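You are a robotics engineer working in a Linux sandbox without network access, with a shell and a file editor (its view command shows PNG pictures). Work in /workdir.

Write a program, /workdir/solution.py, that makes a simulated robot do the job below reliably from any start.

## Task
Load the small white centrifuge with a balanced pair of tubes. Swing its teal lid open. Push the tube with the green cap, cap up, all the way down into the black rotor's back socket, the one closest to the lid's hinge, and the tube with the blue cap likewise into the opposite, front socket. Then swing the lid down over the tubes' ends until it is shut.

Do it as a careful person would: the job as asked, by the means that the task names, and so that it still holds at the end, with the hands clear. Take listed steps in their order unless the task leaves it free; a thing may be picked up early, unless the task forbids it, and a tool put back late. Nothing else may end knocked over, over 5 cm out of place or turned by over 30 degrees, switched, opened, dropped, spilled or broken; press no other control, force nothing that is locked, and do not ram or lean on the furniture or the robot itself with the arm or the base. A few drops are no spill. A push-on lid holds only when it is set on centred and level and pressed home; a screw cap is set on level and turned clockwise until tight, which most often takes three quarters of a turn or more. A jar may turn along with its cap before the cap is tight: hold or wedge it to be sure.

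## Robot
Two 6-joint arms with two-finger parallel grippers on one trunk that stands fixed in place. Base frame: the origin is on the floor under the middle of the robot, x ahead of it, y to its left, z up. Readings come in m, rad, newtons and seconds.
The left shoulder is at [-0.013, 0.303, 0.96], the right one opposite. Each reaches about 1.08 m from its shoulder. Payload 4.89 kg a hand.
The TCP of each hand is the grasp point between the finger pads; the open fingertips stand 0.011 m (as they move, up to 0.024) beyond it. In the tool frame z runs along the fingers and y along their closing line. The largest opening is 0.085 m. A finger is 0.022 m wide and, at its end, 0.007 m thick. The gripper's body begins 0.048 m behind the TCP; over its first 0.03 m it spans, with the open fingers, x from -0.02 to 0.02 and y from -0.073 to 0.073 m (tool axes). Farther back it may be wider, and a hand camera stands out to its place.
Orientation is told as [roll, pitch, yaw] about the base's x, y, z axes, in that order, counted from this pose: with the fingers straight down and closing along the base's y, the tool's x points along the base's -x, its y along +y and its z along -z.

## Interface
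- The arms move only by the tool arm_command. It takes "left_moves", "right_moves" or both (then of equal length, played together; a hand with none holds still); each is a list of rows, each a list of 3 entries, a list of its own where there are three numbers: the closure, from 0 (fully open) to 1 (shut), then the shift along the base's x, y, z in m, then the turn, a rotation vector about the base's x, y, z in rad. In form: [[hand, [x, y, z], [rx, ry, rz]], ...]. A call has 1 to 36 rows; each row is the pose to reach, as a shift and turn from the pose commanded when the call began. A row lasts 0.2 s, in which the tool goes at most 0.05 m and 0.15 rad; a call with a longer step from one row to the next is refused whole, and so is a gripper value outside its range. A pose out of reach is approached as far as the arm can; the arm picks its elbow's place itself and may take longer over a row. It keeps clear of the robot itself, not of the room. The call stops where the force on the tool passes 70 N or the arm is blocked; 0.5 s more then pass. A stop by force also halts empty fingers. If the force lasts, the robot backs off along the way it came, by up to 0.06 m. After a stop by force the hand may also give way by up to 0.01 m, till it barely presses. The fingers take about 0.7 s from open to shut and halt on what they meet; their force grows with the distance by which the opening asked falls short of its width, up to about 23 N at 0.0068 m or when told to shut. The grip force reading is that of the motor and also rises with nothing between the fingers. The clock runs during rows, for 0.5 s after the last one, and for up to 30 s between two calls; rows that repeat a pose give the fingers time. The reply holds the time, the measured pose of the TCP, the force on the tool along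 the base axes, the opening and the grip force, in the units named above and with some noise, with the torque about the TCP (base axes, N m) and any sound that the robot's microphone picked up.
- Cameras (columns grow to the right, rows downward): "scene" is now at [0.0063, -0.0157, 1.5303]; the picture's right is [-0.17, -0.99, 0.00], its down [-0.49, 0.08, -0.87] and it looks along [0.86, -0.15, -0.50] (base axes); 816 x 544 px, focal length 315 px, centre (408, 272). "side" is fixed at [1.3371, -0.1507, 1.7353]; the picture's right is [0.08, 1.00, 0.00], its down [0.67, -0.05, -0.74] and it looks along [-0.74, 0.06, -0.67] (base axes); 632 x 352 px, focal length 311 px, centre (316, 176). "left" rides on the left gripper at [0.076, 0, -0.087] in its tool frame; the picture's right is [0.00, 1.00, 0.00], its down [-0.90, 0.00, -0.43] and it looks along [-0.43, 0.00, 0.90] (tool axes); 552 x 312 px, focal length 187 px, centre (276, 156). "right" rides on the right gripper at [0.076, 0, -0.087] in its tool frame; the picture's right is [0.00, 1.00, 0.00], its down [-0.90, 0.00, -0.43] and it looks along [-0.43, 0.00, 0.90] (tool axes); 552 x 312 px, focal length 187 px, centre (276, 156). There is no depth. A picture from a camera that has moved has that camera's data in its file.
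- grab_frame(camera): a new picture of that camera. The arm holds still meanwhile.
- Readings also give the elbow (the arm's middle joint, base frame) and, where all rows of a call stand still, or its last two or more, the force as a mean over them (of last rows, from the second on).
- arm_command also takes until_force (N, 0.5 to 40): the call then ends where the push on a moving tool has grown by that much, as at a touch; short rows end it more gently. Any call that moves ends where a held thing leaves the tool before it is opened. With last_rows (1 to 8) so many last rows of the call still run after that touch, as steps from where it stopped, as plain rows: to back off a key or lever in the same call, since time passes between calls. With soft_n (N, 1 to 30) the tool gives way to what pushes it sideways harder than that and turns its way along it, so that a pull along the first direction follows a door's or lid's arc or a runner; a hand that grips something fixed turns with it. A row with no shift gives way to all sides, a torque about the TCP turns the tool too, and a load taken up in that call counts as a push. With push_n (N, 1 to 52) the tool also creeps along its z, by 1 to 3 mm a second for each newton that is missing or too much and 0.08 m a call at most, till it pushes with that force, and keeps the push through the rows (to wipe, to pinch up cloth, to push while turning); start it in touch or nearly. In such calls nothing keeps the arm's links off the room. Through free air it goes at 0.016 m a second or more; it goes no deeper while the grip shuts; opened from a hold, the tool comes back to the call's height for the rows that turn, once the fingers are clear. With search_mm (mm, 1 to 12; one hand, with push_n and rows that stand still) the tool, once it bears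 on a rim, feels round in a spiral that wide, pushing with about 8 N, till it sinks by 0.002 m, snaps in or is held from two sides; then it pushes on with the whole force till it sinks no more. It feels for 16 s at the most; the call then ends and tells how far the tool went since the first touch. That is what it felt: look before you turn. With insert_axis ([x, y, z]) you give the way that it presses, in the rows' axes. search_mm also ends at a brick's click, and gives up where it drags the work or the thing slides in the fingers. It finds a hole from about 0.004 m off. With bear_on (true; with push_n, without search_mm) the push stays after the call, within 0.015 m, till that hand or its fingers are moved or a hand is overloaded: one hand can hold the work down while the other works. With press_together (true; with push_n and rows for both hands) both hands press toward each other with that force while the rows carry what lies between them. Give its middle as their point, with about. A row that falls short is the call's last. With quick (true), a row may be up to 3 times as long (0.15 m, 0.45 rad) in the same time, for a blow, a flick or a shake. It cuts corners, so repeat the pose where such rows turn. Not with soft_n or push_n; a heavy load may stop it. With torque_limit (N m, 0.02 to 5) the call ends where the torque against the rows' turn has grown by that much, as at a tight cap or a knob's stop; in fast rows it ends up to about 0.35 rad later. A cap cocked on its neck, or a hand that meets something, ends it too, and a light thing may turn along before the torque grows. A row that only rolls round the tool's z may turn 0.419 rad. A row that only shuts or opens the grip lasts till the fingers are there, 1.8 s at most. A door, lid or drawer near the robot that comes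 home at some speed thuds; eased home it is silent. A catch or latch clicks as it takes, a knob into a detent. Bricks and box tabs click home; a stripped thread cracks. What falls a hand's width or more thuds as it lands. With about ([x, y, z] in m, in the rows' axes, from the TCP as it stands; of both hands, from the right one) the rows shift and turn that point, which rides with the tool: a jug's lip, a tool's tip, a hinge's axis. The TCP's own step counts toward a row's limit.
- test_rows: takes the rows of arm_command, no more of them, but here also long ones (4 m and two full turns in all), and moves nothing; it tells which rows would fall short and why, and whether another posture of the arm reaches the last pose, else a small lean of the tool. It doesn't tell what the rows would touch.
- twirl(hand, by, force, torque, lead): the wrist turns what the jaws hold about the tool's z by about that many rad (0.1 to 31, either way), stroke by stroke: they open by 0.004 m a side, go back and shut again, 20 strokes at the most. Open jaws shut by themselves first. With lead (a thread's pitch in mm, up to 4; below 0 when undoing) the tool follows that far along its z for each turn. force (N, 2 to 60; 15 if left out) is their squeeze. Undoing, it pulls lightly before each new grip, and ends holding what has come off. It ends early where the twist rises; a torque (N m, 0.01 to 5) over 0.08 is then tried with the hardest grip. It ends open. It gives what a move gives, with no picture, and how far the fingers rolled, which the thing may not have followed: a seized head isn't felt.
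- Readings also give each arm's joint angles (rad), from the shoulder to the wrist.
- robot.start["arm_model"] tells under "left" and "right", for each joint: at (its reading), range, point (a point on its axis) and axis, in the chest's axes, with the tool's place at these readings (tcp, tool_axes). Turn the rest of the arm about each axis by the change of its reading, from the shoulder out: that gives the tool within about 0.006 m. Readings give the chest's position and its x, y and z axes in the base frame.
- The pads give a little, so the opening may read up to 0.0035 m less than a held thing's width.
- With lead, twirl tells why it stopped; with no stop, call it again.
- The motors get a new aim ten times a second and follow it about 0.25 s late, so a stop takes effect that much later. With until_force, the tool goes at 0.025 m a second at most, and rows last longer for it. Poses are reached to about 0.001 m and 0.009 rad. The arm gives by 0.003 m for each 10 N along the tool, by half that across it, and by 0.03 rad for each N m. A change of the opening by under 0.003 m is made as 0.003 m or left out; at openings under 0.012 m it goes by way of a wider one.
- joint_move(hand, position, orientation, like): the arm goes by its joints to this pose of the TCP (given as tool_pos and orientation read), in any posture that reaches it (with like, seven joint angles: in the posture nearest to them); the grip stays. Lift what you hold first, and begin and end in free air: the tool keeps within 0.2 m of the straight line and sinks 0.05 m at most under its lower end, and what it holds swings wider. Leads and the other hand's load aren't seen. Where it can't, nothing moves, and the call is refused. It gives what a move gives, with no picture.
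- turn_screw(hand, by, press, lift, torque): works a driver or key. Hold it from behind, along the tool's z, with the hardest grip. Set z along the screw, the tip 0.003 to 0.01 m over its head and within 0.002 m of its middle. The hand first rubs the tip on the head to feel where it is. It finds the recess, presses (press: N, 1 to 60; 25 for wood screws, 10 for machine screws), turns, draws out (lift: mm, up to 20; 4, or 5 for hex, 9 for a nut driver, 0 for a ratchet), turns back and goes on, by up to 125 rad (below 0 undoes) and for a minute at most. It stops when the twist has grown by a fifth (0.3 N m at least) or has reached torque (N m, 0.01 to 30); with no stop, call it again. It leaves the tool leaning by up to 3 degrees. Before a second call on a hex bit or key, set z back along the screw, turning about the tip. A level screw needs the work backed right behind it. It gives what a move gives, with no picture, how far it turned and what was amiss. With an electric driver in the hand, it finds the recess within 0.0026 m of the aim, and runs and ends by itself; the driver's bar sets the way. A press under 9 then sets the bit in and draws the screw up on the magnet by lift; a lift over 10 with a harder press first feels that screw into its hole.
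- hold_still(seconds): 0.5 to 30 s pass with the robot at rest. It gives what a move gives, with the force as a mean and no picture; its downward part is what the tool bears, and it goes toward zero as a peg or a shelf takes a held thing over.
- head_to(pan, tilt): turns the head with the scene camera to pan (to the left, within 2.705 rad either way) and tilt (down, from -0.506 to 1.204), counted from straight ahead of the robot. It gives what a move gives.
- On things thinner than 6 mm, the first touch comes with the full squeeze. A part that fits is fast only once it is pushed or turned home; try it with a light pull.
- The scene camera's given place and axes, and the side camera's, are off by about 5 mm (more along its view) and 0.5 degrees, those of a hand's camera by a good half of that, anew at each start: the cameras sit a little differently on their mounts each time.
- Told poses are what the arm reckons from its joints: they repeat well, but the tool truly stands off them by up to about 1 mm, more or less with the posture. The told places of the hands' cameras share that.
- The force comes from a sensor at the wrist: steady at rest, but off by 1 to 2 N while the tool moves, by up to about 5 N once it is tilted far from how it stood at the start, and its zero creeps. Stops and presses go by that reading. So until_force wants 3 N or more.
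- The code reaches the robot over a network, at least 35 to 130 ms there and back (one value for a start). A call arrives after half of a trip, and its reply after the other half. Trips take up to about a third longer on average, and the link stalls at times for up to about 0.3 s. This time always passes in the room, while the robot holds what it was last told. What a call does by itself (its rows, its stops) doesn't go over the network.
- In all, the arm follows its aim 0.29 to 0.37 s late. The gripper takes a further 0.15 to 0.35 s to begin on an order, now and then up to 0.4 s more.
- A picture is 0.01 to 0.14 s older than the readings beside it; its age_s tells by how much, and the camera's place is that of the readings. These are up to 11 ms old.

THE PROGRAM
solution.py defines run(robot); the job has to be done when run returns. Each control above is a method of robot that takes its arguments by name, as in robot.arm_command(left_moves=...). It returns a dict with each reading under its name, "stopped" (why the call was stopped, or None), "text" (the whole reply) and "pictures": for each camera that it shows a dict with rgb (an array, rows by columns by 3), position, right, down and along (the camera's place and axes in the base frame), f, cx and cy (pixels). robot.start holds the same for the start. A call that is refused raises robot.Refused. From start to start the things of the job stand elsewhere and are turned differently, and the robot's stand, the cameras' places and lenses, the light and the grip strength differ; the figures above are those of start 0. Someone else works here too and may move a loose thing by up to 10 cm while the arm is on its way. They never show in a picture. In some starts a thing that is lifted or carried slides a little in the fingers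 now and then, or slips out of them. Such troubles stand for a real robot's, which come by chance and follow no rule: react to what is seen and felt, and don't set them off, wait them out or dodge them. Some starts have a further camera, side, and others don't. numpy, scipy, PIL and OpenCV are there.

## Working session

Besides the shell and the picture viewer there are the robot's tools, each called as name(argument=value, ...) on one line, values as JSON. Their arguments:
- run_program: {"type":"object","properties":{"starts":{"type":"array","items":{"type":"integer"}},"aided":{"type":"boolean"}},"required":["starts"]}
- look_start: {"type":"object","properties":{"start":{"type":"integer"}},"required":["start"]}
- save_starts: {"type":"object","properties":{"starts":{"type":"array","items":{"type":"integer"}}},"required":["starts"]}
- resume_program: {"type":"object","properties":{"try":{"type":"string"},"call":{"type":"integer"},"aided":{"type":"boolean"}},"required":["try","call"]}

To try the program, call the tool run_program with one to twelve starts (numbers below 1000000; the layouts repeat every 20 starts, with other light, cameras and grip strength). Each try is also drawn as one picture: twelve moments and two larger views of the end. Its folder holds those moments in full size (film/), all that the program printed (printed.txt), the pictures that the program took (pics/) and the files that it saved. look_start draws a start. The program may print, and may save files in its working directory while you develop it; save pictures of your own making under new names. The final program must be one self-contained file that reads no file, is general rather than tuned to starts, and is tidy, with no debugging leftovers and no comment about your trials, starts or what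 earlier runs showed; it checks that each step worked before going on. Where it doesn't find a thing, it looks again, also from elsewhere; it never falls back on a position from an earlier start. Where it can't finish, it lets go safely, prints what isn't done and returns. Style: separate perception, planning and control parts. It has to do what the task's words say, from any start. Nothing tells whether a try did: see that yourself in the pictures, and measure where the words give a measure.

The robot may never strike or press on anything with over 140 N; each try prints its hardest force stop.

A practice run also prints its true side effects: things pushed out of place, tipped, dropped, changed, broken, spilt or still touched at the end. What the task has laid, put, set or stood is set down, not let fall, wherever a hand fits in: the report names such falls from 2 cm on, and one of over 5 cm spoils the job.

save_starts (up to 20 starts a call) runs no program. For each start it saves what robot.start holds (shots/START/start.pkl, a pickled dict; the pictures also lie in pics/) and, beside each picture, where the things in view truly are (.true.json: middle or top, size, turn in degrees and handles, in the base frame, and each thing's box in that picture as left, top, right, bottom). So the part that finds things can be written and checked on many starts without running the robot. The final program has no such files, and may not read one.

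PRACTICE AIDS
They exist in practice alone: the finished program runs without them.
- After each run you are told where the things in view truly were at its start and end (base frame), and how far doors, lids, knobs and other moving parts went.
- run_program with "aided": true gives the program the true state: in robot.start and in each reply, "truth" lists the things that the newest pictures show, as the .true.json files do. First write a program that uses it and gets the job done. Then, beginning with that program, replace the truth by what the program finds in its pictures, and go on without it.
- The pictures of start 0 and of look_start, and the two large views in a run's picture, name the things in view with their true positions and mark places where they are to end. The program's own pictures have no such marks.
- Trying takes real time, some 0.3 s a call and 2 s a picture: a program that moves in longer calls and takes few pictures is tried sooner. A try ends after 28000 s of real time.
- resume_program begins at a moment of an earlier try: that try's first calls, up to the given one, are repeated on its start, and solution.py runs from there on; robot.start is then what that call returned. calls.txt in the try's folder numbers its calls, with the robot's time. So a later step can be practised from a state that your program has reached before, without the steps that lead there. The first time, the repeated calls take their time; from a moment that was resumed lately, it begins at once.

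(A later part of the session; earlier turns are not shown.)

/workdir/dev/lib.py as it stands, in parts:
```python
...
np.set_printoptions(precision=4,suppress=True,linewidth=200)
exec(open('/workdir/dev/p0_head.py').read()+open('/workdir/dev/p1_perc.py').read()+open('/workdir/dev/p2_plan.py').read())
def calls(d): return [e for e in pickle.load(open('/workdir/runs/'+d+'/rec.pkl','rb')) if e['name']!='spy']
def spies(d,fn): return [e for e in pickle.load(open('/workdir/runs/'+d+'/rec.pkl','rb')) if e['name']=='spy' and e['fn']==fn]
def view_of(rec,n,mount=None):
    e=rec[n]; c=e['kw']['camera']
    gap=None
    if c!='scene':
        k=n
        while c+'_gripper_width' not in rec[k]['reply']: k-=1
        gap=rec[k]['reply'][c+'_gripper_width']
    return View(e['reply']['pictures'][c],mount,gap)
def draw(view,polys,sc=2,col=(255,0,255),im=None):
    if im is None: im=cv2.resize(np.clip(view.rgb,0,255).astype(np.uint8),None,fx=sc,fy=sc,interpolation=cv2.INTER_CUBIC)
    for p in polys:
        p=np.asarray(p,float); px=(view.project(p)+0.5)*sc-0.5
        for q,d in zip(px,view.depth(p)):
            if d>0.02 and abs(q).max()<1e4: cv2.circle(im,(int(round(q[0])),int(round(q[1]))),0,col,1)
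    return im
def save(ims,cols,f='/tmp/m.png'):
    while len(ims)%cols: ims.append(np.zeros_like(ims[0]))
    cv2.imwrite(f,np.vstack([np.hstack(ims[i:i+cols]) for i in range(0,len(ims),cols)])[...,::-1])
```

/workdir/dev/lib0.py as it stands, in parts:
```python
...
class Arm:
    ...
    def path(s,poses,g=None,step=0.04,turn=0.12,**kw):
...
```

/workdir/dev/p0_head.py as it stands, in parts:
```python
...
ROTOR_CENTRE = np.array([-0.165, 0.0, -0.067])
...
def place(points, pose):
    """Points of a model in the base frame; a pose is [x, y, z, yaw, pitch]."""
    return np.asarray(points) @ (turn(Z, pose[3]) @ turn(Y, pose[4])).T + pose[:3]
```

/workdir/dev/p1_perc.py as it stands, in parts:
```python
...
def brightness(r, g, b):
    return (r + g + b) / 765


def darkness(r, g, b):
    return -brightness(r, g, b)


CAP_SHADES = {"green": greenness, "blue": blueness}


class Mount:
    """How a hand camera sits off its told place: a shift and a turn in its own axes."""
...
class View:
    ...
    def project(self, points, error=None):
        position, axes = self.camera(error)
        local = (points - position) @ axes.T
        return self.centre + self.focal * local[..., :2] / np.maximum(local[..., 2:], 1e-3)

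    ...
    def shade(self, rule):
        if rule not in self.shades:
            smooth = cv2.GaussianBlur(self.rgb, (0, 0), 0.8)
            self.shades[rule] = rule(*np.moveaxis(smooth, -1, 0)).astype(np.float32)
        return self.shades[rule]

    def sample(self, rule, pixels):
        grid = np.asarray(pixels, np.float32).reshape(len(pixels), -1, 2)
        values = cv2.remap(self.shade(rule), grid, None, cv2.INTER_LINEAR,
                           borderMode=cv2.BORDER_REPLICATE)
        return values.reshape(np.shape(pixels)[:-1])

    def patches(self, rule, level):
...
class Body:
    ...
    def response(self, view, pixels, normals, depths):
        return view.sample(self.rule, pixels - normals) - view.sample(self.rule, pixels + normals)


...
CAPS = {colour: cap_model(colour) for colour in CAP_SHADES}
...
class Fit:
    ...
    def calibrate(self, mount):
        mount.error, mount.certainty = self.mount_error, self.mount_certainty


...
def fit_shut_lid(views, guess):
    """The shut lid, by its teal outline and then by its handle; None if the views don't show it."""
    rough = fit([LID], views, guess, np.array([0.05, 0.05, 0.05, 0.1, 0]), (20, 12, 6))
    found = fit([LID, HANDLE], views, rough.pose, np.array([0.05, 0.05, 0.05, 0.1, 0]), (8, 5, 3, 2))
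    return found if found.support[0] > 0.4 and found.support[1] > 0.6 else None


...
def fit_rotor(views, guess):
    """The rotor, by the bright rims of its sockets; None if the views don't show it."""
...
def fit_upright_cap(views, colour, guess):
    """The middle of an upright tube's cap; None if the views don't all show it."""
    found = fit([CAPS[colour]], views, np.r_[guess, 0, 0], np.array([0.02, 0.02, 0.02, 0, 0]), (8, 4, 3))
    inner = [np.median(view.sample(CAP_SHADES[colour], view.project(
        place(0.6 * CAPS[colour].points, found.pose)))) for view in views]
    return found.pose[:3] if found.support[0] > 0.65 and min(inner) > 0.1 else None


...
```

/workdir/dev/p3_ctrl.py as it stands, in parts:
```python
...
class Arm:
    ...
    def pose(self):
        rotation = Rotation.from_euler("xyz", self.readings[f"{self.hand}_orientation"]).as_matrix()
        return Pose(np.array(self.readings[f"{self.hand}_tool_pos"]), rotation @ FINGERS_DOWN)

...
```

run_program(starts=[15,16,18,19,21,22,23,24], aided=true)

```text
start 15: the program ran to its end; ended at 97 s after 62 calls; force stops 0; side effects: none; picture: runs/008_start15/film.png
truly, at the start (base frame, m): centrifuge lid middle [0.885, -0.1, 0.957], turned to -0.0 degrees (shut 0.0, open 95.0); suspension tube middle [0.47, -0.109, 0.787], turned 180.0 degrees; suspension tube middle [0.47, 0.011, 0.787], turned 180.0 degrees
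truly, at the end (base frame, m): centrifuge lid middle [1.039, -0.1, 1.117], turned to 87.7 degrees (shut 0.0, open 95.0); suspension tube middle [0.978, -0.123, 0.858], turned -11.0 degrees; centrifuge back socket top [0.942, -0.101, 0.85], turned -90.0 degrees; suspension tube middle [0.47, 0.011, 0.787], turned 180.0 degrees; centrifuge rotor middle [0.88, -0.1, 0.851], turned to -0.1 degrees (shut 0.0, open 360.0); centrifuge timer dial middle [0.677, -0.17, 0.826], turned to -0.0 degrees (shut 0.0, open 120.0); centrifuge start key middle [0.664, -0.04, 0.802], slid to -0.0 (shut 0.0, open 0.003)
truly, parts that move: centrifuge lid turns from 0 (shut) to 95 (open) degrees: -0 at the start, -0 to 87.7 on the way, 87.7 at the end; centrifuge timer dial turns from 0 (shut) to 120 (open) degrees: -0 at the start, -0 to -0 on the way, -0 at the end; centrifuge start key slides from 0 (shut) to 3 (open) mm: -0 at the start, -0 to -0 on the way, -0 at the end; planetary mill timer dial turns from 0 (shut) to 120 (open) degrees: 0 at the start, 0 to 0 on the way, 0 at the end; centrifuge rotor turns from 0 (shut) to 360 (open) degrees: 0 at the start, -0.1 to 0 on the way, -0.1 at the end; milling pedestal second drawer slides from 0 (shut) to 330 (open) mm: 0 at the start, 0 to 0 on the way, 0 at the end
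DROP green 17 20 [-0.104  0.     0.101] -> ([-0.068, -0.023, -0.099], 90, -11.0)
Stopped: Unfinished("the right arm didn't get where it was sent (None)"). Not done: load the green tube, load the blue tube, shut the lid.

start 16: the program ran to its end; ended at 125 s after 79 calls; force stops 0; side effects: none; picture: runs/008_start16/film.png
truly, at the start (base frame, m): centrifuge lid middle [0.885, -0.15, 0.957], turned to -0.0 degrees (shut 0.0, open 95.0); suspension tube middle [0.565, -0.19, 0.787], turned 180.0 degrees; suspension tube middle [0.565, -0.07, 0.787], turned 180.0 degrees
truly, at the end (base frame, m): centrifuge lid middle [1.039, -0.15, 1.117], turned to 87.7 degrees (shut 0.0, open 95.0); suspension tube middle [0.82, -0.195, 0.861], turned 110.0 degrees; centrifuge back socket top [0.942, -0.15, 0.85], turned -90.0 degrees; suspension tube middle [0.565, -0.07, 0.787], turned 180.0 degrees; suspension tube middle [0.565, -0.11, 0.787], turned -170.0 degrees; centrifuge start key middle [0.664, -0.09, 0.802], slid to -0.0 (shut 0.0, open 0.003); suspension tube middle [0.565, -0.15, 0.787], turned 162.0 degrees; centrifuge timer dial middle [0.677, -0.22, 0.826], turned to 0.0 degrees (shut 0.0, open 120.0); spin rack middle [0.565, -0.13, 0.76], turned -90.0 degrees; centrifuge power switch middle [0.8, 0.018, 0.795], turned to -7.0 degrees (shut -7.0, open 7.0); planetary mill timer dial middle [0.617, 0.24, 0.833], turned to -0.0 degrees (shut 0.0, open 120.0); centrifuge rotor middle [0.88, -0.15, 0.851], turned to 0.1 degrees (shut 0.0, open 360.0); grinding ball middle [0.447, 0.168, 0.754], turned 180.0 degrees; grinding ball middle [0.413, 0.168, 0.754], turned 180.0 degrees; ball dish middle [0.43, 0.181, 0.752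], turned 80.0 degrees; grinding ball middle [0.43, 0.2, 0.754], turned 180.0 degrees
truly, parts that move: centrifuge lid turns from 0 (shut) to 95 (open) degrees: -0 at the start, -0 to 87.7 on the way, 87.7 at the end; centrifuge timer dial turns from 0 (shut) to 120 (open) degrees: 0 at the start, 0 to 0 on the way, 0 at the end; centrifuge start key slides from 0 (shut) to 3 (open) mm: -0 at the start, -0 to -0 on the way, -0 at the end; planetary mill timer dial turns from 0 (shut) to 120 (open) degrees: -0 at the start, -0 to -0 on the way, -0 at the end; powder bench breaker lever turns from -28 (shut) to 28 (open) degrees: 28 at the start, 28 to 28 on the way, 28 at the end; centrifuge rotor turns from 0 (shut) to 360 (open) degrees: 0 at the start, 0 to 0.1 on the way, 0.1 at the end; milling pedestal second drawer slides from 0 (shut) to 330 (open) mm: 0 at the start, 0 to 0 on the way, 0 at the end; centrifuge power switch turns from -7 (shut) to 7 (open) degrees: -7 at the start, -7 to -7 on the way, -7 at the end
DROP green 12 18 [-0.176 -0.01   0.101] -> ([-0.226, -0.045, -0.097], 90, 110.0)
pick failed

start 18: the program ran to its end; ended at 168 s after 98 calls; force stops 0; side effects: tube was dropped, not set down; tube was dropped, not set down; picture: runs/008_start18/film.png
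truly, at the start (base frame, m): centrifuge lid middle [0.885, -0.05, 0.957], turned to -0.0 degrees (shut 0.0, open 95.0); suspension tube middle [0.381, -0.09, 0.787], turned 180.0 degrees; suspension tube middle [0.381, 0.03, 0.787], turned 180.0 degrees
truly, at the end (base frame, m): centrifuge lid middle [1.03, -0.05, 1.116], turned to 84.6 degrees (shut 0.0, open 95.0); suspension tube middle [0.579, -0.06, 0.782], turned 132.0 degrees; suspension tube middle [0.581, -0.027, 0.751], turned -117.0 degrees; centrifuge timer dial middle [0.677, -0.12, 0.826], turned to 0.0 degrees (shut 0.0, open 120.0); centrifuge start key middle [0.664, 0.01, 0.802], slid to -0.0 (shut 0.0, open 0.003); suspension tube middle [0.381, -0.01, 0.787], turned -170.0 degrees; suspension tube middle [0.381, -0.05, 0.787], turned 162.0 degrees; spin rack middle [0.381, -0.03, 0.76], turned -90.0 degrees; centrifuge rotor middle [0.88, -0.05, 0.851], turned to 0.0 degrees (shut 0.0, open 360.0); centrifuge power switch middle [0.8, 0.118, 0.795], turned to -7.0 degrees (shut -7.0, open 7.0); mortar middle [0.7, -0.33, 0.785], turned 180.0 degrees; planetary mill timer dial middle [0.617, 0.34, 0.833], turned to 0.0 degrees (shut 0.0, open 120.0); pestle middle [0.45, -0.31, 0.759], turned -70.0 degrees; grinding ball middle [0.447, 0.268, 0.754], turned 180.0 degrees
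truly, parts that move: centrifuge lid turns from 0 (shut) to 95 (open) degrees: -0 at the start, -0 to 84.6 on the way, 84.6 at the end; centrifuge timer dial turns from 0 (shut) to 120 (open) degrees: 0 at the start, 0 to 0 on the way, 0 at the end; centrifuge start key slides from 0 (shut) to 3 (open) mm: -0 at the start, -0 to -0 on the way, -0 at the end; centrifuge power switch turns from -7 (shut) to 7 (open) degrees: -7 at the start, -7 to -7 on the way, -7 at the end; planetary mill timer dial turns from 0 (shut) to 120 (open) degrees: 0 at the start, 0 to 0 on the way, 0 at the end; centrifuge rotor turns from 0 (shut) to 360 (open) degrees: 0 at the start, 0 to 0 on the way, 0 at the end; milling pedestal second drawer slides from 0 (shut) to 330 (open) mm: 0 at the start, 0 to 0 on the way, 0 at the end
DROP green 14 22 [-0.258 -0.013  0.101] -> ([-0.464, -0.01, -0.173], 0, 123.0)
DROP blue 11 19 [-0.378  0.036  0.101] -> ([-0.465, 0.022, -0.204], 90, -117.0)

start 19: the program ran to its end; ended at 117 s after 69 calls; force stops 0; side effects: none; picture: runs/008_start19/film.png
truly, at the start (base frame, m): centrifuge lid middle [0.885, -0.1, 0.957], turned to -0.0 degrees (shut 0.0, open 95.0); suspension tube middle [0.47, -0.228, 0.787], turned 180.0 degrees; suspension tube middle [0.47, -0.108, 0.787], turned 180.0 degrees
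truly, at the end (base frame, m): centrifuge lid middle [1.039, -0.1, 1.117], turned to 88.0 degrees (shut 0.0, open 95.0); suspension tube middle [0.958, -0.166, 0.858], turned 142.0 degrees; centrifuge back socket top [0.942, -0.1, 0.85], turned -90.0 degrees; suspension tube middle [0.47, -0.108, 0.787], turned 180.0 degrees; centrifuge rotor middle [0.88, -0.1, 0.851], turned to 0.2 degrees (shut 0.0, open 360.0); centrifuge timer dial middle [0.677, -0.17, 0.826], turned to 0.0 degrees (shut 0.0, open 120.0); centrifuge start key middle [0.664, -0.04, 0.802], slid to -0.0 (shut 0.0, open 0.003); mortar middle [0.7, -0.38, 0.785], turned 180.0 degrees
truly, parts that move: centrifuge lid turns from 0 (shut) to 95 (open) degrees: -0 at the start, -0 to 88 on the way, 88 at the end; centrifuge timer dial turns from 0 (shut) to 120 (open) degrees: 0 at the start, 0 to 0 on the way, 0 at the end; centrifuge start key slides from 0 (shut) to 3 (open) mm: -0 at the start, -0 to -0 on the way, -0 at the end; planetary mill timer dial turns from 0 (shut) to 120 (open) degrees: 0 at the start, 0 to 0 on the way, 0 at the end; centrifuge rotor turns from 0 (shut) to 360 (open) degrees: 0 at the start, 0 to 0.2 on the way, 0.2 at the end; milling pedestal second drawer slides from 0 (shut) to 330 (open) mm: 0 at the start, 0 to 0 on the way, 0 at the end
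DROP green 16 20 [-0.103  0.     0.101] -> ([-0.088, -0.061, -0.098], 87, 142.0)
Stopped: Unfinished("the right arm didn't get where it was sent (None)"). Not done: load the green tube, load the blue tube, shut the lid.

start 21: the program ran to its end; ended at 160 s after 98 calls; force stops 0; side effects: tube was dropped, not set down; picture: runs/008_start21/film.png
truly, at the start (base frame, m): centrifuge lid middle [0.885, -0.05, 0.957], turned to -0.0 degrees (shut 0.0, open 95.0); suspension tube middle [0.47, -0.05, 0.787], turned 180.0 degrees; suspension tube middle [0.47, 0.07, 0.787], turned 180.0 degrees
truly, at the end (base frame, m): centrifuge lid middle [1.03, -0.05, 1.116], turned to 84.5 degrees (shut 0.0, open 95.0); suspension tube middle [0.821, -0.051, 0.901], turned 94.0 degrees; suspension tube middle [0.553, -0.06, 0.751], turned 83.0 degrees; centrifuge timer dial middle [0.677, -0.12, 0.826], turned to 0.0 degrees (shut 0.0, open 120.0); suspension tube middle [0.47, -0.01, 0.787], turned 162.0 degrees; centrifuge start key middle [0.664, 0.01, 0.802], slid to -0.0 (shut 0.0, open 0.003); suspension tube middle [0.47, 0.03, 0.787], turned -170.0 degrees; spin rack middle [0.47, 0.01, 0.76], turned -90.0 degrees; centrifuge rotor middle [0.88, -0.05, 0.851], turned to -0.0 degrees (shut 0.0, open 360.0); pestle middle [0.45, -0.31, 0.759], turned -70.0 degrees; mortar middle [0.7, -0.33, 0.785], turned 180.0 degrees
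truly, parts that move: centrifuge lid turns from 0 (shut) to 95 (open) degrees: -0 at the start, -0 to 84.5 on the way, 84.5 at the end; centrifuge timer dial turns from 0 (shut) to 120 (open) degrees: 0 at the start, 0 to 0 on the way, 0 at the end; centrifuge start key slides from 0 (shut) to 3 (open) mm: -0 at the start, -0 to -0 on the way, -0 at the end; planetary mill timer dial turns from 0 (shut) to 120 (open) degrees: 0 at the start, 0 to 0 on the way, 0 at the end; centrifuge rotor turns from 0 (shut) to 360 (open) degrees: 0 at the start, 0 to 0 on the way, -0 at the end; milling pedestal second drawer slides from 0 (shut) to 330 (open) mm: 0 at the start, 0 to 0 on the way, 0 at the end
DROP green 16 20 [-0.104  0.     0.101] -> ([-0.225, -0.0, -0.054], 90, 94.0)
DROP blue 12 17 [-0.264  0.018  0.101] -> ([-0.493, -0.01, -0.204], 90, 83.0)

start 22: the program ran to its end; ended at 144 s after 90 calls; force stops 0; side effects: tube on the floor; tube was dropped, not set down; picture: runs/008_start22/film.png
truly, at the start (base frame, m): centrifuge lid middle [0.885, -0.15, 0.957], turned to -0.0 degrees (shut 0.0, open 95.0); suspension tube middle [0.47, -0.246, 0.787], turned 180.0 degrees; suspension tube middle [0.47, -0.126, 0.787], turned 180.0 degrees
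truly, at the end (base frame, m): centrifuge lid middle [1.038, -0.15, 1.117], turned to 87.5 degrees (shut 0.0, open 95.0); suspension tube middle [0.572, -0.246, 0.751], turned 90.0 degrees; centrifuge back socket top [0.942, -0.15, 0.85], turned -90.0 degrees; suspension tube middle [-0.44, -0.519, 0.011], turned -162.0 degrees; centrifuge front socket top [0.818, -0.15, 0.85], turned -90.0 degrees; centrifuge rotor middle [0.88, -0.15, 0.851], turned to 0.0 degrees (shut 0.0, open 360.0); centrifuge timer dial middle [0.677, -0.22, 0.826], turned to -0.0 degrees (shut 0.0, open 120.0); centrifuge power switch middle [0.8, 0.018, 0.795], turned to -7.0 degrees (shut -7.0, open 7.0); centrifuge start key middle [0.664, -0.09, 0.802], slid to -0.0 (shut 0.0, open 0.003); mortar middle [0.7, -0.43, 0.785], turned 180.0 degrees; suspension tube middle [0.47, -0.166, 0.787], turned -170.0 degrees; suspension tube middle [0.47, -0.206, 0.787], turned 162.0 degrees
truly, parts that move: centrifuge lid turns from 0 (shut) to 95 (open) degrees: -0 at the start, -0 to 87.5 on the way, 87.5 at the end; centrifuge timer dial turns from 0 (shut) to 120 (open) degrees: -0 at the start, -0 to -0 on the way, -0 at the end; centrifuge start key slides from 0 (shut) to 3 (open) mm: -0 at the start, -0 to -0 on the way, -0 at the end; centrifuge power switch turns from -7 (shut) to 7 (open) degrees: -7 at the start, -7 to -7 on the way, -7 at the end; planetary mill timer dial turns from 0 (shut) to 120 (open) degrees: 0 at the start, 0 to 0 on the way, 0 at the end; powder bench breaker lever turns from -28 (shut) to 28 (open) degrees: 28 at the start, 28 to 28 on the way, 28 at the end; centrifuge rotor turns from 0 (shut) to 360 (open) degrees: 0 at the start, 0 to 0 on the way, 0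 at the end; milling pedestal second drawer slides from 0 (shut) to 330 (open) mm: 0 at the start, 0 to 0 on the way, 0 at the end
DROP green 4 20 [-0.506 -0.096  0.057] -> ([-0.476, -0.095, -0.203], 90, 90.0)
DROP blue 10 17 [-0.336  0.01   0.101] -> ([-1.488, -0.369, -0.943], 90, -162.0)
Stopped: Unfinished('the rotor is out of reach'). Not done: load the blue tube, shut the lid.

start 23: the program ran to its end; ended at 161 s after 98 calls; force stops 0; side effects: none; picture: runs/008_start23/film.png
truly, at the start (base frame, m): centrifuge lid middle [0.885, -0.1, 0.957], turned to -0.0 degrees (shut 0.0, open 95.0); suspension tube middle [0.342, -0.14, 0.787], turned 180.0 degrees; suspension tube middle [0.342, -0.02, 0.787], turned 180.0 degrees
truly, at the end (base frame, m): centrifuge lid middle [1.039, -0.1, 1.117], turned to 87.8 degrees (shut 0.0, open 95.0); suspension tube middle [0.78, -0.09, 0.859], turned -48.0 degrees; suspension tube middle [0.484, -0.118, 0.751], turned -9.0 degrees; suspension tube middle [0.342, -0.1, 0.787], turned 162.0 degrees; centrifuge timer dial middle [0.677, -0.17, 0.826], turned to 0.0 degrees (shut 0.0, open 120.0); suspension tube middle [0.342, -0.06, 0.787], turned -170.0 degrees; centrifuge start key middle [0.664, -0.04, 0.802], slid to -0.0 (shut 0.0, open 0.003); spin rack middle [0.342, -0.08, 0.76], turned -90.0 degrees; pestle middle [0.45, -0.36, 0.759], turned -70.0 degrees; mortar middle [0.7, -0.38, 0.785], turned 180.0 degrees; centrifuge rotor middle [0.88, -0.1, 0.851], turned to 0.2 degrees (shut 0.0, open 360.0)
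truly, parts that move: centrifuge lid turns from 0 (shut) to 95 (open) degrees: -0 at the start, -0 to 87.8 on the way, 87.8 at the end; centrifuge timer dial turns from 0 (shut) to 120 (open) degrees: 0 at the start, 0 to 0 on the way, 0 at the end; centrifuge start key slides from 0 (shut) to 3 (open) mm: -0 at the start, -0 to -0 on the way, -0 at the end; planetary mill timer dial turns from 0 (shut) to 120 (open) degrees: -0 at the start, -0 to -0 on the way, -0 at the end; centrifuge rotor turns from 0 (shut) to 360 (open) degrees: 0 at the start, 0 to 0.2 on the way, 0.2 at the end; milling pedestal second drawer slides from 0 (shut) to 330 (open) mm: 0 at the start, 0 to 0 on the way, 0 at the end
DROP green 19 22 [-0.104 -0.     0.101] -> ([-0.267, 0.01, -0.097], 82, -48.0)
DROP blue 13 20 [-0.341  0.024  0.101] -> ([-0.563, -0.018, -0.205], 90, -9.0)

start 24: the program ran to its end; ended at 124 s after 81 calls; force stops 0; side effects: none; picture: runs/008_start24/film.png
truly, at the start (base frame, m): centrifuge lid middle [0.885, -0.15, 0.957], turned to -0.0 degrees (shut 0.0, open 95.0); suspension tube middle [0.47, -0.241, 0.787], turned -180.0 degrees; suspension tube middle [0.47, -0.121, 0.787], turned -180.0 degrees
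truly, at the end (base frame, m): centrifuge lid middle [1.038, -0.15, 1.117], turned to 87.5 degrees (shut 0.0, open 95.0); suspension tube middle [0.812, -0.214, 0.861], turned -143.0 degrees; suspension tube middle [0.47, -0.121, 0.787], turned 180.0 degrees; suspension tube middle [0.47, -0.161, 0.787], turned -170.0 degrees; suspension tube middle [0.47, -0.201, 0.787], turned 162.0 degrees; spin rack middle [0.47, -0.181, 0.76], turned -90.0 degrees; centrifuge start key middle [0.664, -0.09, 0.802], slid to -0.0 (shut 0.0, open 0.003); centrifuge timer dial middle [0.677, -0.22, 0.826], turned to 0.0 degrees (shut 0.0, open 120.0); grinding ball middle [0.447, 0.168, 0.754], turned 180.0 degrees; pestle middle [0.45, -0.41, 0.759], turned -70.0 degrees; grinding ball middle [0.413, 0.168, 0.754], turned 180.0 degrees; ball dish middle [0.43, 0.181, 0.752], turned 80.0 degrees; grinding ball middle [0.43, 0.2, 0.754], turned 180.0 degrees; planetary mill timer dial middle [0.617, 0.24, 0.833], turned to 0.0 degrees (shut 0.0, open 120.0); centrifuge rotor middle [0.88, -0.15, 0.851], turned to -0.5 degrees (shut 0.0, open 360.0)
truly, parts that move: centrifuge lid turns from 0 (shut) to 95 (open) degrees: -0 at the start, -0 to 87.5 on the way, 87.5 at the end; centrifuge timer dial turns from 0 (shut) to 120 (open) degrees: 0 at the start, 0 to 0 on the way, 0 at the end; centrifuge start key slides from 0 (shut) to 3 (open) mm: -0 at the start, -0 to -0 on the way, -0 at the end; planetary mill timer dial turns from 0 (shut) to 120 (open) degrees: 0 at the start, 0 to 0 on the way, 0 at the end; powder bench breaker lever turns from -28 (shut) to 28 (open) degrees: 28 at the start, 28 to 28 on the way, 28 at the end; powder bench breaker test key slides from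 0 (shut) to 3 (open) mm: -0 at the start, -0 to -0 on the way, -0 at the end; centrifuge rotor turns from 0 (shut) to 360 (open) degrees: 0 at the start, -0.5 to 0 on the way, -0.5 at the end; milling pedestal second drawer slides from 0 (shut) to 330 (open) mm: 0 at the start, 0 to 0 on the way, 0 at the end
DROP green 14 20 [-0.179 -0.019  0.101] -> ([-0.233, -0.065, -0.094], 90, -143.0)
pick failed
```

```bash
cd /workdir/dev; python3 - <<'EOF'
from lib import *
import glob
ims=[]
for s in (15,16,19,21,23,24):
    rec=calls('008_start%d'%s)
    ns=[n for n,e in enumerate(rec) if e['name']=='grab_frame' and e['stack'][1]=='_drop_load' and 'pick' not in e['stack']]
    print(s,ns)
    for n in ns[2:4]:
        ims.append(view_of(rec,n).rgb.astype(np.uint8))
    if len(ims)%2: ims.append(ims[-1]*0)
save(ims,3)
EOF
python3 rs.py ../runs/008_start16 66 | cut -c1-170;python3 rs.py ../runs/008_start24 72 | cut -c1-170; python3 rs.py ../runs/008_start15 61 | cut -c1-170
```

```text
15 [53, 59, 61]
16 [53, 59, 61, 64, 66, 68]
19 [53, 59, 61, 64, 66, 68]
21 [53, 59, 61, 64, 66, 68, 82, 88, 90, 93, 95, 97]
23 [53, 59, 61, 64, 66, 68, 82, 88, 90, 93, 95, 97]
24 [53, 59, 61, 64, 66, 68]
66   look right _drop_load/look_from
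67 108 _drop_load/look_from/move r 12 [ 0.8202 -0.195   0.9748] F [-0.6  0.2  0.1] w 0.0852  
68   look right _drop_load/look_from
69 111 _drop_load/move r 12 [ 0.8199 -0.1952  1.0593] F [ 0.1  1.1 -0.4] w 0.0852  
70 114 _drop_load/pick/find_tube/move r 7 [ 0.6341 -0.1498  1.1077] F [ 0.2 -0.4 -0.3] w 0.0852  
71 115 _drop_load/pick/find_tube/look_from/move r 5 [ 0.4957 -0.1497  1.1184] F [-0.1  0.1 -0.6] w 0.0852  
72   look right _drop_load/pick/find_tube/look_from
73 117 _drop_load/pick/find_tube/look_from/move r 6 [ 0.5699 -0.0683  0.968 ] F [-0.4 -0.4 -0.3] w 0.0852  
74   look right _drop_load/pick/find_tube/look_from
      spy fit_upright_cap ['blue'] [ 0.5627 -0.0698  0.8321] dt 0.0
75 119 _drop_load/pick/jaws r 2 [ 0.57   -0.0685  0.9681] F [-0.1 -0.1 -0.1] w 0.0423  
76 122 _drop_load/pick/look_from/move r 14 [ 0.5625 -0.0697  0.9318] F [-0.1 -0.6  0.6] w 0.0423  
77   look right _drop_load/pick/look_from
      spy fit_upright_cap ['blue'] None dt 0.0
78 124 _drop_load/jaws r 2 [ 0.5626 -0.0696  0.9319] F [-0.1 -0.8  0.6] w 0.0423  
79 125 _drop_load/move r 5 [ 0.5621 -0.0695  1.0826] F [-0.5 -0.7  0.6] w 0.0423  
72   look right _drop_load/pick/find_tube/look_from
73 115 _drop_load/pick/find_tube/look_from/move r 5 [ 0.4705 -0.1225  0.9664] F [0.2 0.3 0.3] w 0.0851  
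74   look right _drop_load/pick/find_tube/look_from
      spy fit_upright_cap ['blue'] [ 0.4648 -0.1211  0.8312] dt 0.0
75 116 _drop_load/pick/jaws r 2 [ 0.4695 -0.1227  0.9662] F [0.2 0.5 0.2] w 0.0420  
76 120 _drop_load/pick/look_from/move r 14 [ 0.4655 -0.1204  0.9315] F [ 0.4  1.  -0.3] w 0.0420  
77   look right _drop_load/pick/look_from
      spy fit_upright_cap ['blue'] [ 0.4669 -0.1203  0.8254] dt 0.0
78 121 _drop_load/pick/look_from/move r 3 [ 0.4665 -0.1211  0.8752] F [ 0.7  0.7 -0.3] w 0.0420  
79   look right _drop_load/pick/look_from
      spy fit_upright_cap ['blue'] None dt 0.0
80 122 _drop_load/jaws r 2 [ 0.4664 -0.121   0.8753] F [ 0.6  0.5 -0.5] w 0.0420  
81 124 _drop_load/move r 5 [ 0.4669 -0.1206  1.0252] F [ 0.1  0.4 -0.9] w 0.0420  
61   look right _drop_load/look_from
62 97 _drop_load/move r 5 [ 0.9674 -0.1217  1.0554] F [0.1 1.5 0. ] w 0.0847  
```

View /tmp/m.png

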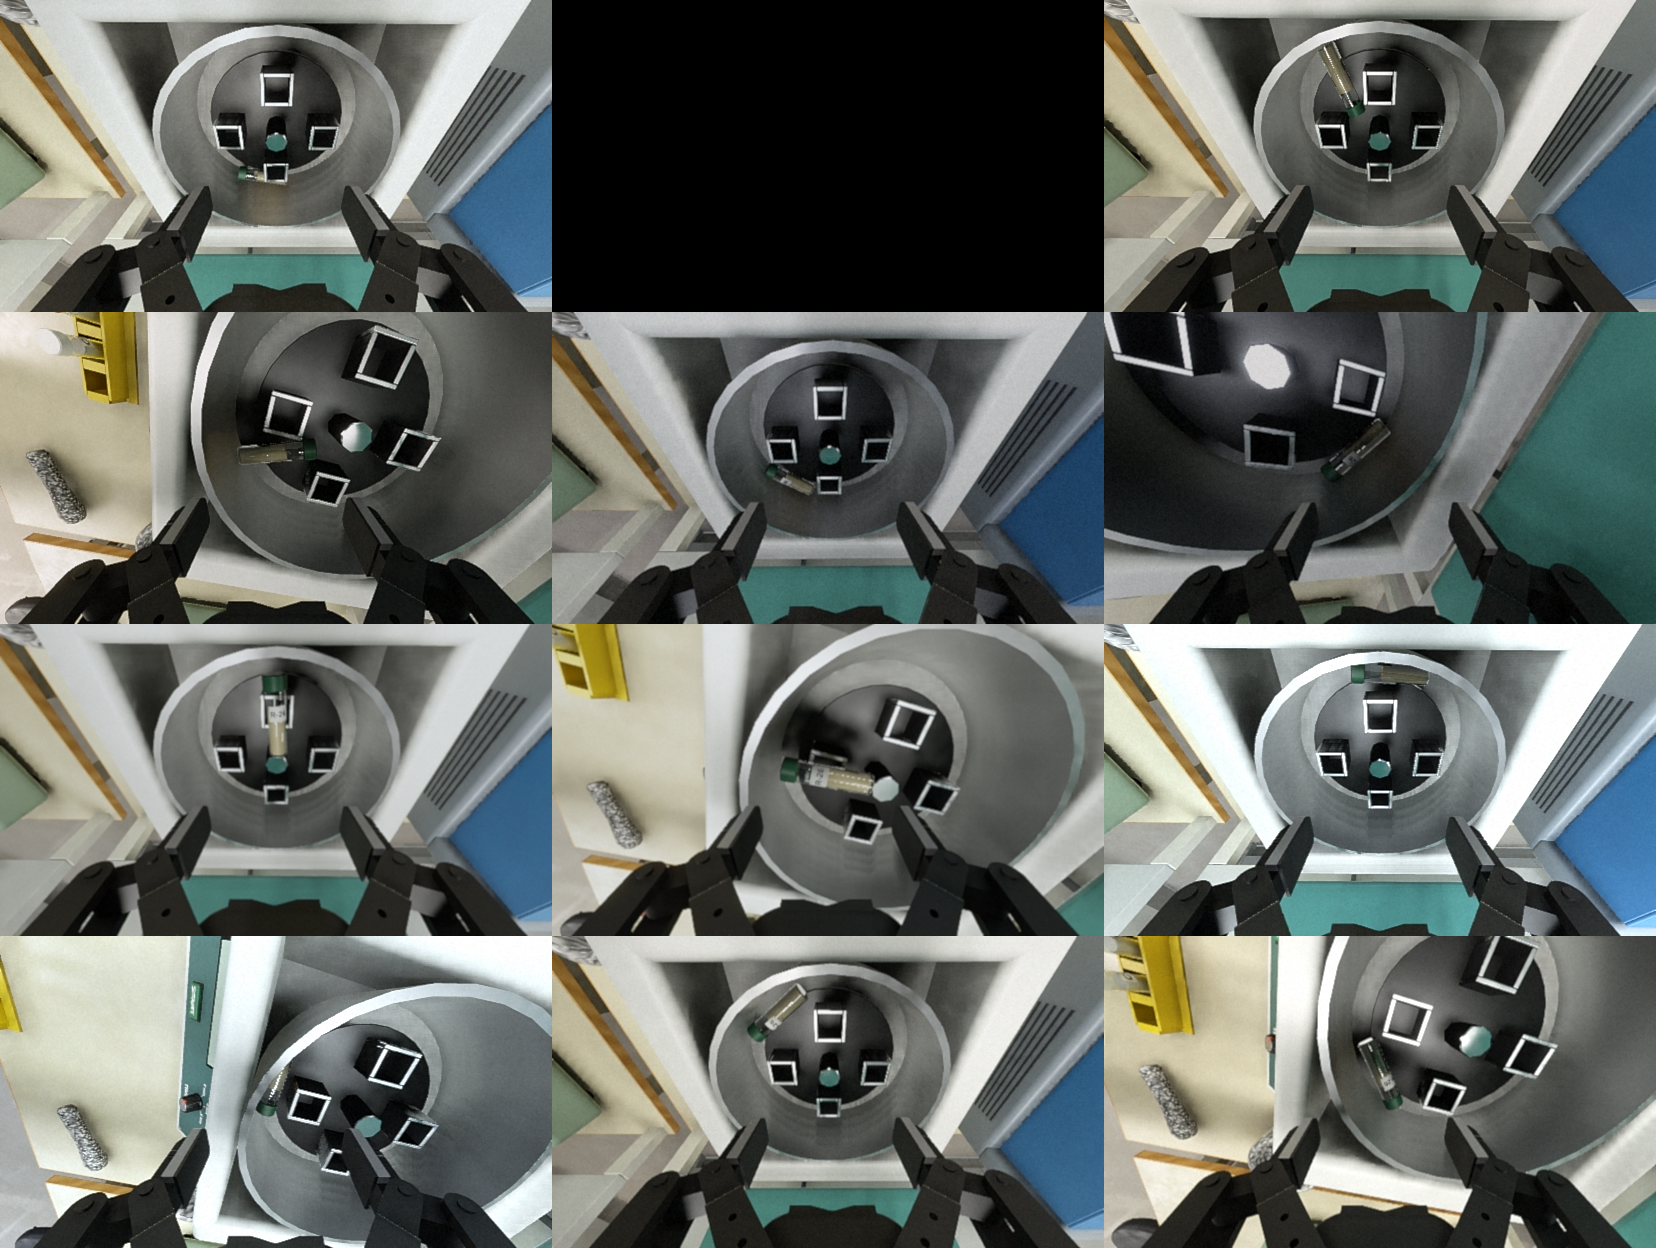

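```bash
cd /workdir/dev; cat > g2.py <<'EOF'
from lib import *
ims=[]
for d,ns,c in (('008_start16',(72,74,77),[0.565,-0.07,0.823]),('008_start24',(74,77,79),[0.47,-0.121,0.823]),('005_start14',(68,71,73),[0.346,-0.07,0.823])):
    rec=calls(d); m=Mount(); m.error=spies(d,'fit_rotor')[0]['out']['mount_error']
    for n in ns:
        v=view_of(rec,n,m); c=np.array(c); px=v.project(c).astype(int)
        im=draw(v,[CAPS['blue'].points+c],5,(255,255,0))
        sh=cv2.resize(np.clip(v.shade(blueness)*400+60,0,255).astype(np.uint8),None,fx=5,fy=5,interpolation=cv2.INTER_CUBIC)
        x0,y0=max(px[0]*5-130,0),max(px[1]*5-130,0)
        ims+= [im[y0:y0+260,x0:x0+260],np.dstack([sh[y0:y0+260,x0:x0+260]]*3)]
save(ims,6)
EOF
python3 g2.py; cat ../runs/004_start8/printed.txt | tail -5 | cut -c1-300;  cat ../runs/004_start9/printed.txt | tail -3 | cut -c1-300
```

```text
(no output)
```

View /tmp/m.png

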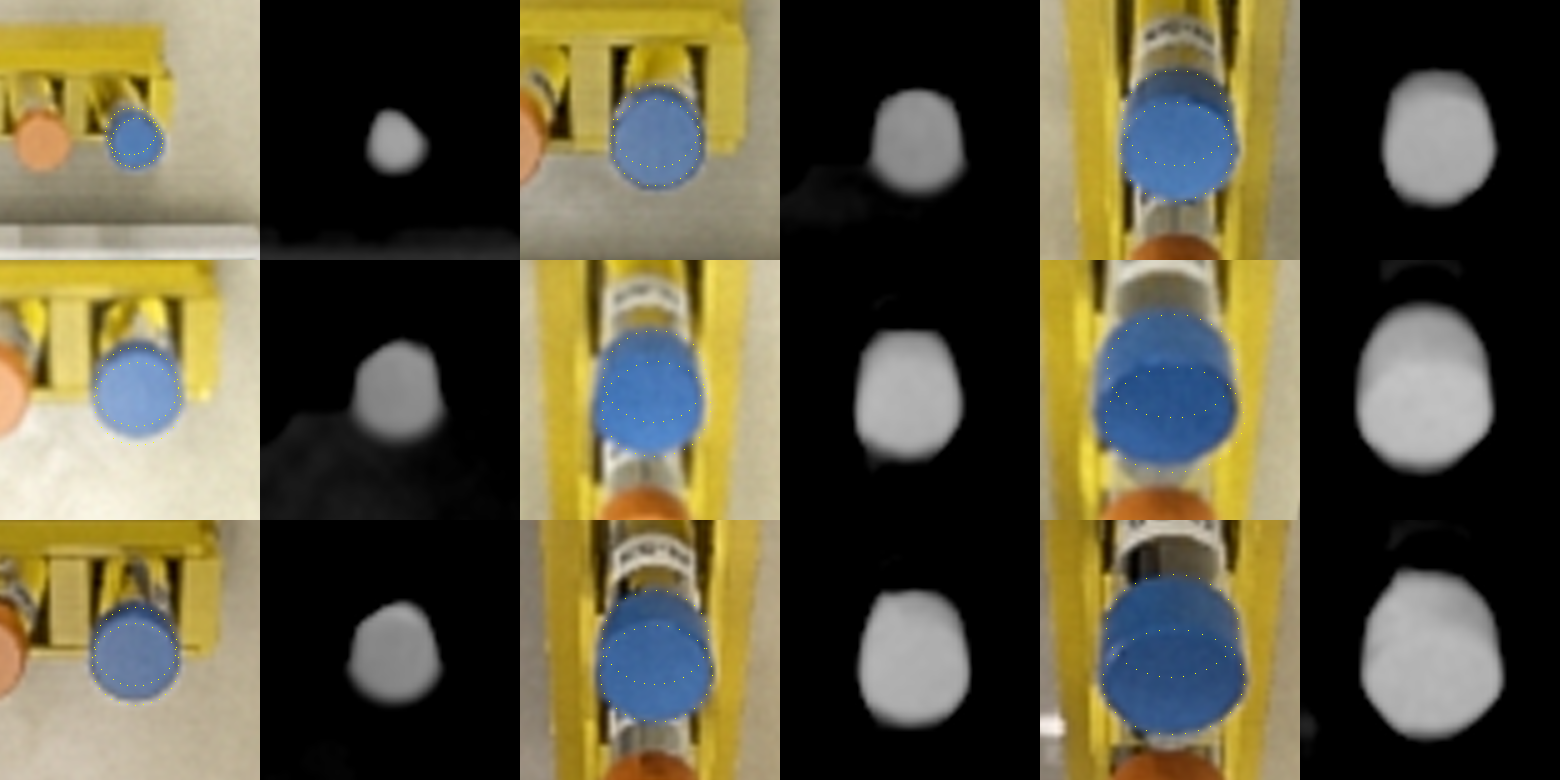

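```bash
cd /workdir/dev; for s in 8 9; do tail -4 ../runs/004_start$s/log.txt | cut -c1-420; done; grep -n "def run" -A45 e3.py | head -70
```

```text
   REL blue fwd 64.7 [10.2  0.2 35.3] [0.849, -0.2, 1.063] tilt 0 w 0.0219 33.0 None None
   REL blue hold 68.2 [10.3 -0.4 34.7] [0.849, -0.201, 1.063] tilt 0 w 0.0219 32.6 None None
   REL blue back 70.5 [10.4 -0.3 37.1] [0.549, -0.2, 1.061] tilt 0 w 0.0216 32.7 None None
   REL blue up2 72.0 [ 55.4 -10.9 294.6] [0.54, -0.166, 0.785] tilt 7 w 0.0 25.0 stopped in row 5 (right hand): the held thing left the tool; the commanded pose is now the measured one thud
   REL green fwd 24.1 [15.1 -0.5 31.9] [0.849, -0.2, 1.065] tilt 0 w 0.022 26.8 None None
   REL green hold 27.7 [14.5 -0.9 32. ] [0.85, -0.201, 1.065] tilt 0 w 0.022 26.6 None None
   REL green back 30.0 [15.9 -0.  31.5] [0.549, -0.2, 1.064] tilt 1 w 0.022 26.5 None None
   REL green up2 31.4 [179.7   9.8 244.4] [0.47, -0.254, 0.787] tilt 0 w 0.0 19.8 stopped in row 5 (right hand): the held thing left the tool; the commanded pose is now the measured one thud
1:def run(robot):
2-    tr=robot.start['truth']
3-    lid=[t for t in tr if t['name']=='centrifuge lid'][0]
4-    H=np.array(lid['handles'][0]); P=np.array(lid['pivot'])
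5-    hand='right' if P[1]<=0 else 'left'; sg=1 if hand=='right' else -1
6-    A=Arm(robot,hand); B=Arm(robot,'left' if hand=='right' else 'right')
7-    def tubes(l): return sorted([t for t in l['truth'] if 'tube' in t['name']],key=lambda t:t['centre'][1])
8-    T0=tubes(robot.start); log('T0',[t['centre'] for t in T0])
9-    B.go([0.35,sg*0.40,1.40])
10-    for k,(name,t,yaw) in enumerate((('green',25,90),('blue',15,-90))):
11-        def cur(c):
12-            return min(tubes(A.last),key=lambda t:np.linalg.norm(np.array(t['centre'])-c))
13-        cap=np.array(T0[-k]['centre']);cap[2]=0.823
14-        R=tool(90-t,yaw)
15-        A.go(cap+[0,0,0.25],tool(90),g=0.5)
16-        A.go(cap+[0,0,0.10],R); A.pic(name+'A')
17-        TT=sorted([t for t in A.truth if 'tube' in t['name']],key=lambda t:t['centre'][1]); log('T',[t['centre'] for t in TT],[(t['name'],t['centre'],t.get('yaw')) for t in A.truth if 'rack' in t['name']])
18-        cap=np.array(TT[-k]['centre']);cap[2]=0.823
19-        A.go(cap+[0,0,0.05],R); A.go(cap,R,until_force=5)
20-        if A.last['stopped']: A.show('STOPPED')
21-        A.grip(1)
22-        def rel(tag):
23-            t=cur(A.p+[0,0,-0.04])
24-            log('   REL',name,tag,A.last['clock'],np.round(1000*(A.R.T@(np.array(t['centre'])-A.p)),1),t['centre'],'tilt',t['tilt'],'w',A.last[hand+'_gripper_width'],A.last[hand+'_gripper_force'],A.last['stopped'],A.last.get('heard'))
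25-        rel('g'); 
26-        A.go(cap+[0,0,0.07],R); rel('up')
27-        A.go(cap+[0,0,0.225],R); rel('up2')
28-        A.go([0.55,P[1],1.08],tool(90-t,0)); rel('turn')
29-        A.go([0.65,P[1],1.10],tool(90-t,0)); rel('fwd')
30-        A.go([0.85,P[1],1.10],tool(90-t,0)); rel('fwd')
31-        A.last=robot.hold_still(seconds=3); rel('hold')
32-        A.go([0.55,P[1],1.10],tool(90-t,0)); rel('back')
33-        A.go(cap+[0,0,0.225],R); rel('up2'); A.pic(name+'held')
34-        t=cur(A.p+[0,0,-0.04])
35-        if A.last[hand+'_gripper_width']>0.01 and t['tilt']<4:
36-            d=(np.array(t['centre'])-A.p)*[1,1,0]
37-            A.go(cap-d+[0,0,0.06],R); rel('dn')
38-            A.go(cap-d+[0,0,-0.005],R,until_force=5); rel('in')
39-            A.grip(0.5); A.go(cap+[0,0,0.1],R)
40-        else:
41-            A.pic('lost','scene'); return
```

```bash
cd /workdir/dev; cp p1_perc.py old_p1.py; cp p2_plan.py old_p2.py; cp p3_ctrl.py old_p3.py; python3 - <<'EOF'
s=open('p1_perc.py').read()
s=s.replace('''def darkness(r, g, b):
    return -brightness(r, g, b)
''','''def darkness(r, g, b):
    return -brightness(r, g, b)


def full_colour(r, g, b):
    return np.dstack([r, g, b]) / 255
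''')
s=s.replace('''        return values.reshape(np.shape(pixels)[:-1])
''','''        return values.reshape(np.shape(pixels)[:-1] + values.shape[2:])

    def contrast(self, pixels, step):
        """How much the colour changes between a step before and a step behind some pixels."""
        change = self.sample(full_colour, pixels + step) - self.sample(full_colour, pixels - step)
        return np.linalg.norm(change, axis=-1)
''')
s=s.replace('''        return view.sample(self.rule, pixels - normals) - view.sample(self.rule, pixels + normals)
''','''        inside, outside = (np.clip(view.sample(self.rule, pixels + side * 2 * normals), 0, 0.2)
                           for side in (-1, 1))
        return view.contrast(pixels, normals) * np.clip((inside - outside) / 0.08, 0, 1)
''')
open('p1_perc.py','w').write(s)
EOF
cat > g3.py <<'EOF'
from lib import *
import glob,os
runs=[os.path.basename(d) for d in sorted(glob.glob('../runs/00[58]_start*'))]
for d in runs:
    rec=calls(d); tr=rec[0]['reply']['truth']; P=np.array([t for t in tr if t['name']=='centrifuge lid'][0]['pivot'])
    caps=[np.r_[t['centre'][:2],0.823] for t in tr if 'tube' in t['name']][:2]
    looks=[n for n,e in enumerate(rec) if e['name']=='grab_frame']
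    m=Mount(); vs=[view_of(rec,n,m) for n in looks[:4]]
    g=spies(d,'spot_lid')[0]['out']
    f3=fit_shut_lid(vs[:3],g); f4=fit_shut_lid(vs,f3.pose); f4.calibrate(m)
    rv=[view_of(rec,n,m) for n in looks if 'find_rotor' in rec[n]['stack']]
    fr=fit_rotor(rv,np.r_[place(ROTOR_CENTRE,f4.pose),f4.pose[3],0]); fr.calibrate(m)
    e=lambda p,q:np.round((p[:3]-q)*1000,1)
    out='%s lid3 %s lid4 %s yaw %.1f rot %s'%(d[4:],e(f3.pose,P),e(f4.pose,P),np.degrees(f4.pose[3]),e(fr.pose,P+ROTOR_CENTRE))
    pk=[n for n in looks if 'pick' in rec[n]['stack']]
    groups=[]
    for n in pk:
        if groups and n-groups[-1][-1]<=3: groups[-1].append(n)
        else: groups.append([n])
    for c,cap,gr in zip(('green','blue'),caps,groups):
        v=[view_of(rec,n,m) for n in gr]
        for sub in (v[:2],v[1:]):
            r=fit_upright_cap(sub,c,cap+0.003); out+=' %s %s'%(c[0],None if r is None else e(r,cap))
    print(out)
EOF
python3 g3.py; python3 -c "
from lib import *
r=calls('005_start0')[0]['reply']; print(r['arm_model']['right']['range'])"
```

```text
start0 lid3 [-0.5 -1.7 -0.5] lid4 [ 1.  -1.  -3.1] yaw -0.2 rot [ 0.1  0.2 -3. ] g [-3.1  0.7  5.8] g [-1.   0.2 -0.7]
start14 lid3 [-1.5 -0.9  1.3] lid4 [ 0.1 -1.1 -1.3] yaw -0.2 rot [-0.6 -0.2 -0.8] g [-1.2  0.5 -0.3] g [-1.5 -0.2 -0.1] b [-1.3  0.1  0.4] b [-0.4 -0.   0.3]
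start15 lid3 [-0.2  0.2  2.2] lid4 [ 1.1  0.3 -0.3] yaw -0.0 rot [ 0.3  0.5 -0.6] g [-1.5  0.6  4.1] g [-0.5  0.3  0.1]
start16 lid3 [-0.3 -0.6  3.3] lid4 [ 1.2 -0.4  0.5] yaw -0.1 rot [0.6 0.  0.9] g [-2.7  0.7 10.5] g [0.7 0.2 1. ] b [-0.7  0.2  4.8] b [0.4 1.1 1.6]
start18 lid3 [-0.6  0.8  1. ] lid4 [ 0.9  0.9 -1.7] yaw -0.0 rot [-0.2  0.6 -1.8] g [-1.3  1.3  0.9] g [-1.   0.5 -0.2] b [-1.2  0.7  0.8] b [-0.1  0.7 -1.1]
start19 lid3 [ 0.2 -5.1  1.2] lid4 [ 1.5 -4.8 -1.1] yaw -0.2 rot [ 1.  -4.3 -1. ] g [-1.1 -2.6  3.1] g [-0.4 -2.7  0.4]
start21 lid3 [-0.6 -1.4  0.5] lid4 [ 1.  -1.  -2.3] yaw -0.1 rot [-0.4 -0.5 -2.1] g [-1.5 -0.2  1.1] g [-1.  -0.3 -0.9] b [-0.3 -0.1 -1.8] b [-0.7  0.1 -1. ]
start22 lid3 [-0.4 -3.   2.2] lid4 [ 2.8 -0.7 -2.7] yaw -0.0 rot [ 0.2 -1.4 -0.7] g [-0.3 -1.1  2.5] g [-0.2 -1.7  0.8] b [-0.  -1.3  2.2] b [ 0.6 -0.8  0.5]
start23 lid3 [ 0.1 -0.5  1.8] lid4 [ 1.6 -0.3 -1. ] yaw -0.0 rot [ 0.5 -0.4 -0.4] g [-0.5  0.   1.2] g [-0.4 -0.5  0.8] b [-0.1 -0.1  0.6] b [0.1 0.3 0.7]
start24 lid3 [-1.1  2.5  0. ] lid4 [ 0.   2.5 -1.8] yaw 0.3 rot [-1.   0.7 -1.5] g [-1.8  0.3  0.7] g [-1.5  0.4 -1.4] b [-2.5  0.   2.1] b [-1.6  0.3 -0.8]
[[-2.96706, 2.96706], [-1.65806, 1.95477], [0.0, 0.0], [0.03491, 2.86234], [-1.15192, 4.76475], [-2.96706, 2.96706], [-3.05433, 3.05433]]
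```

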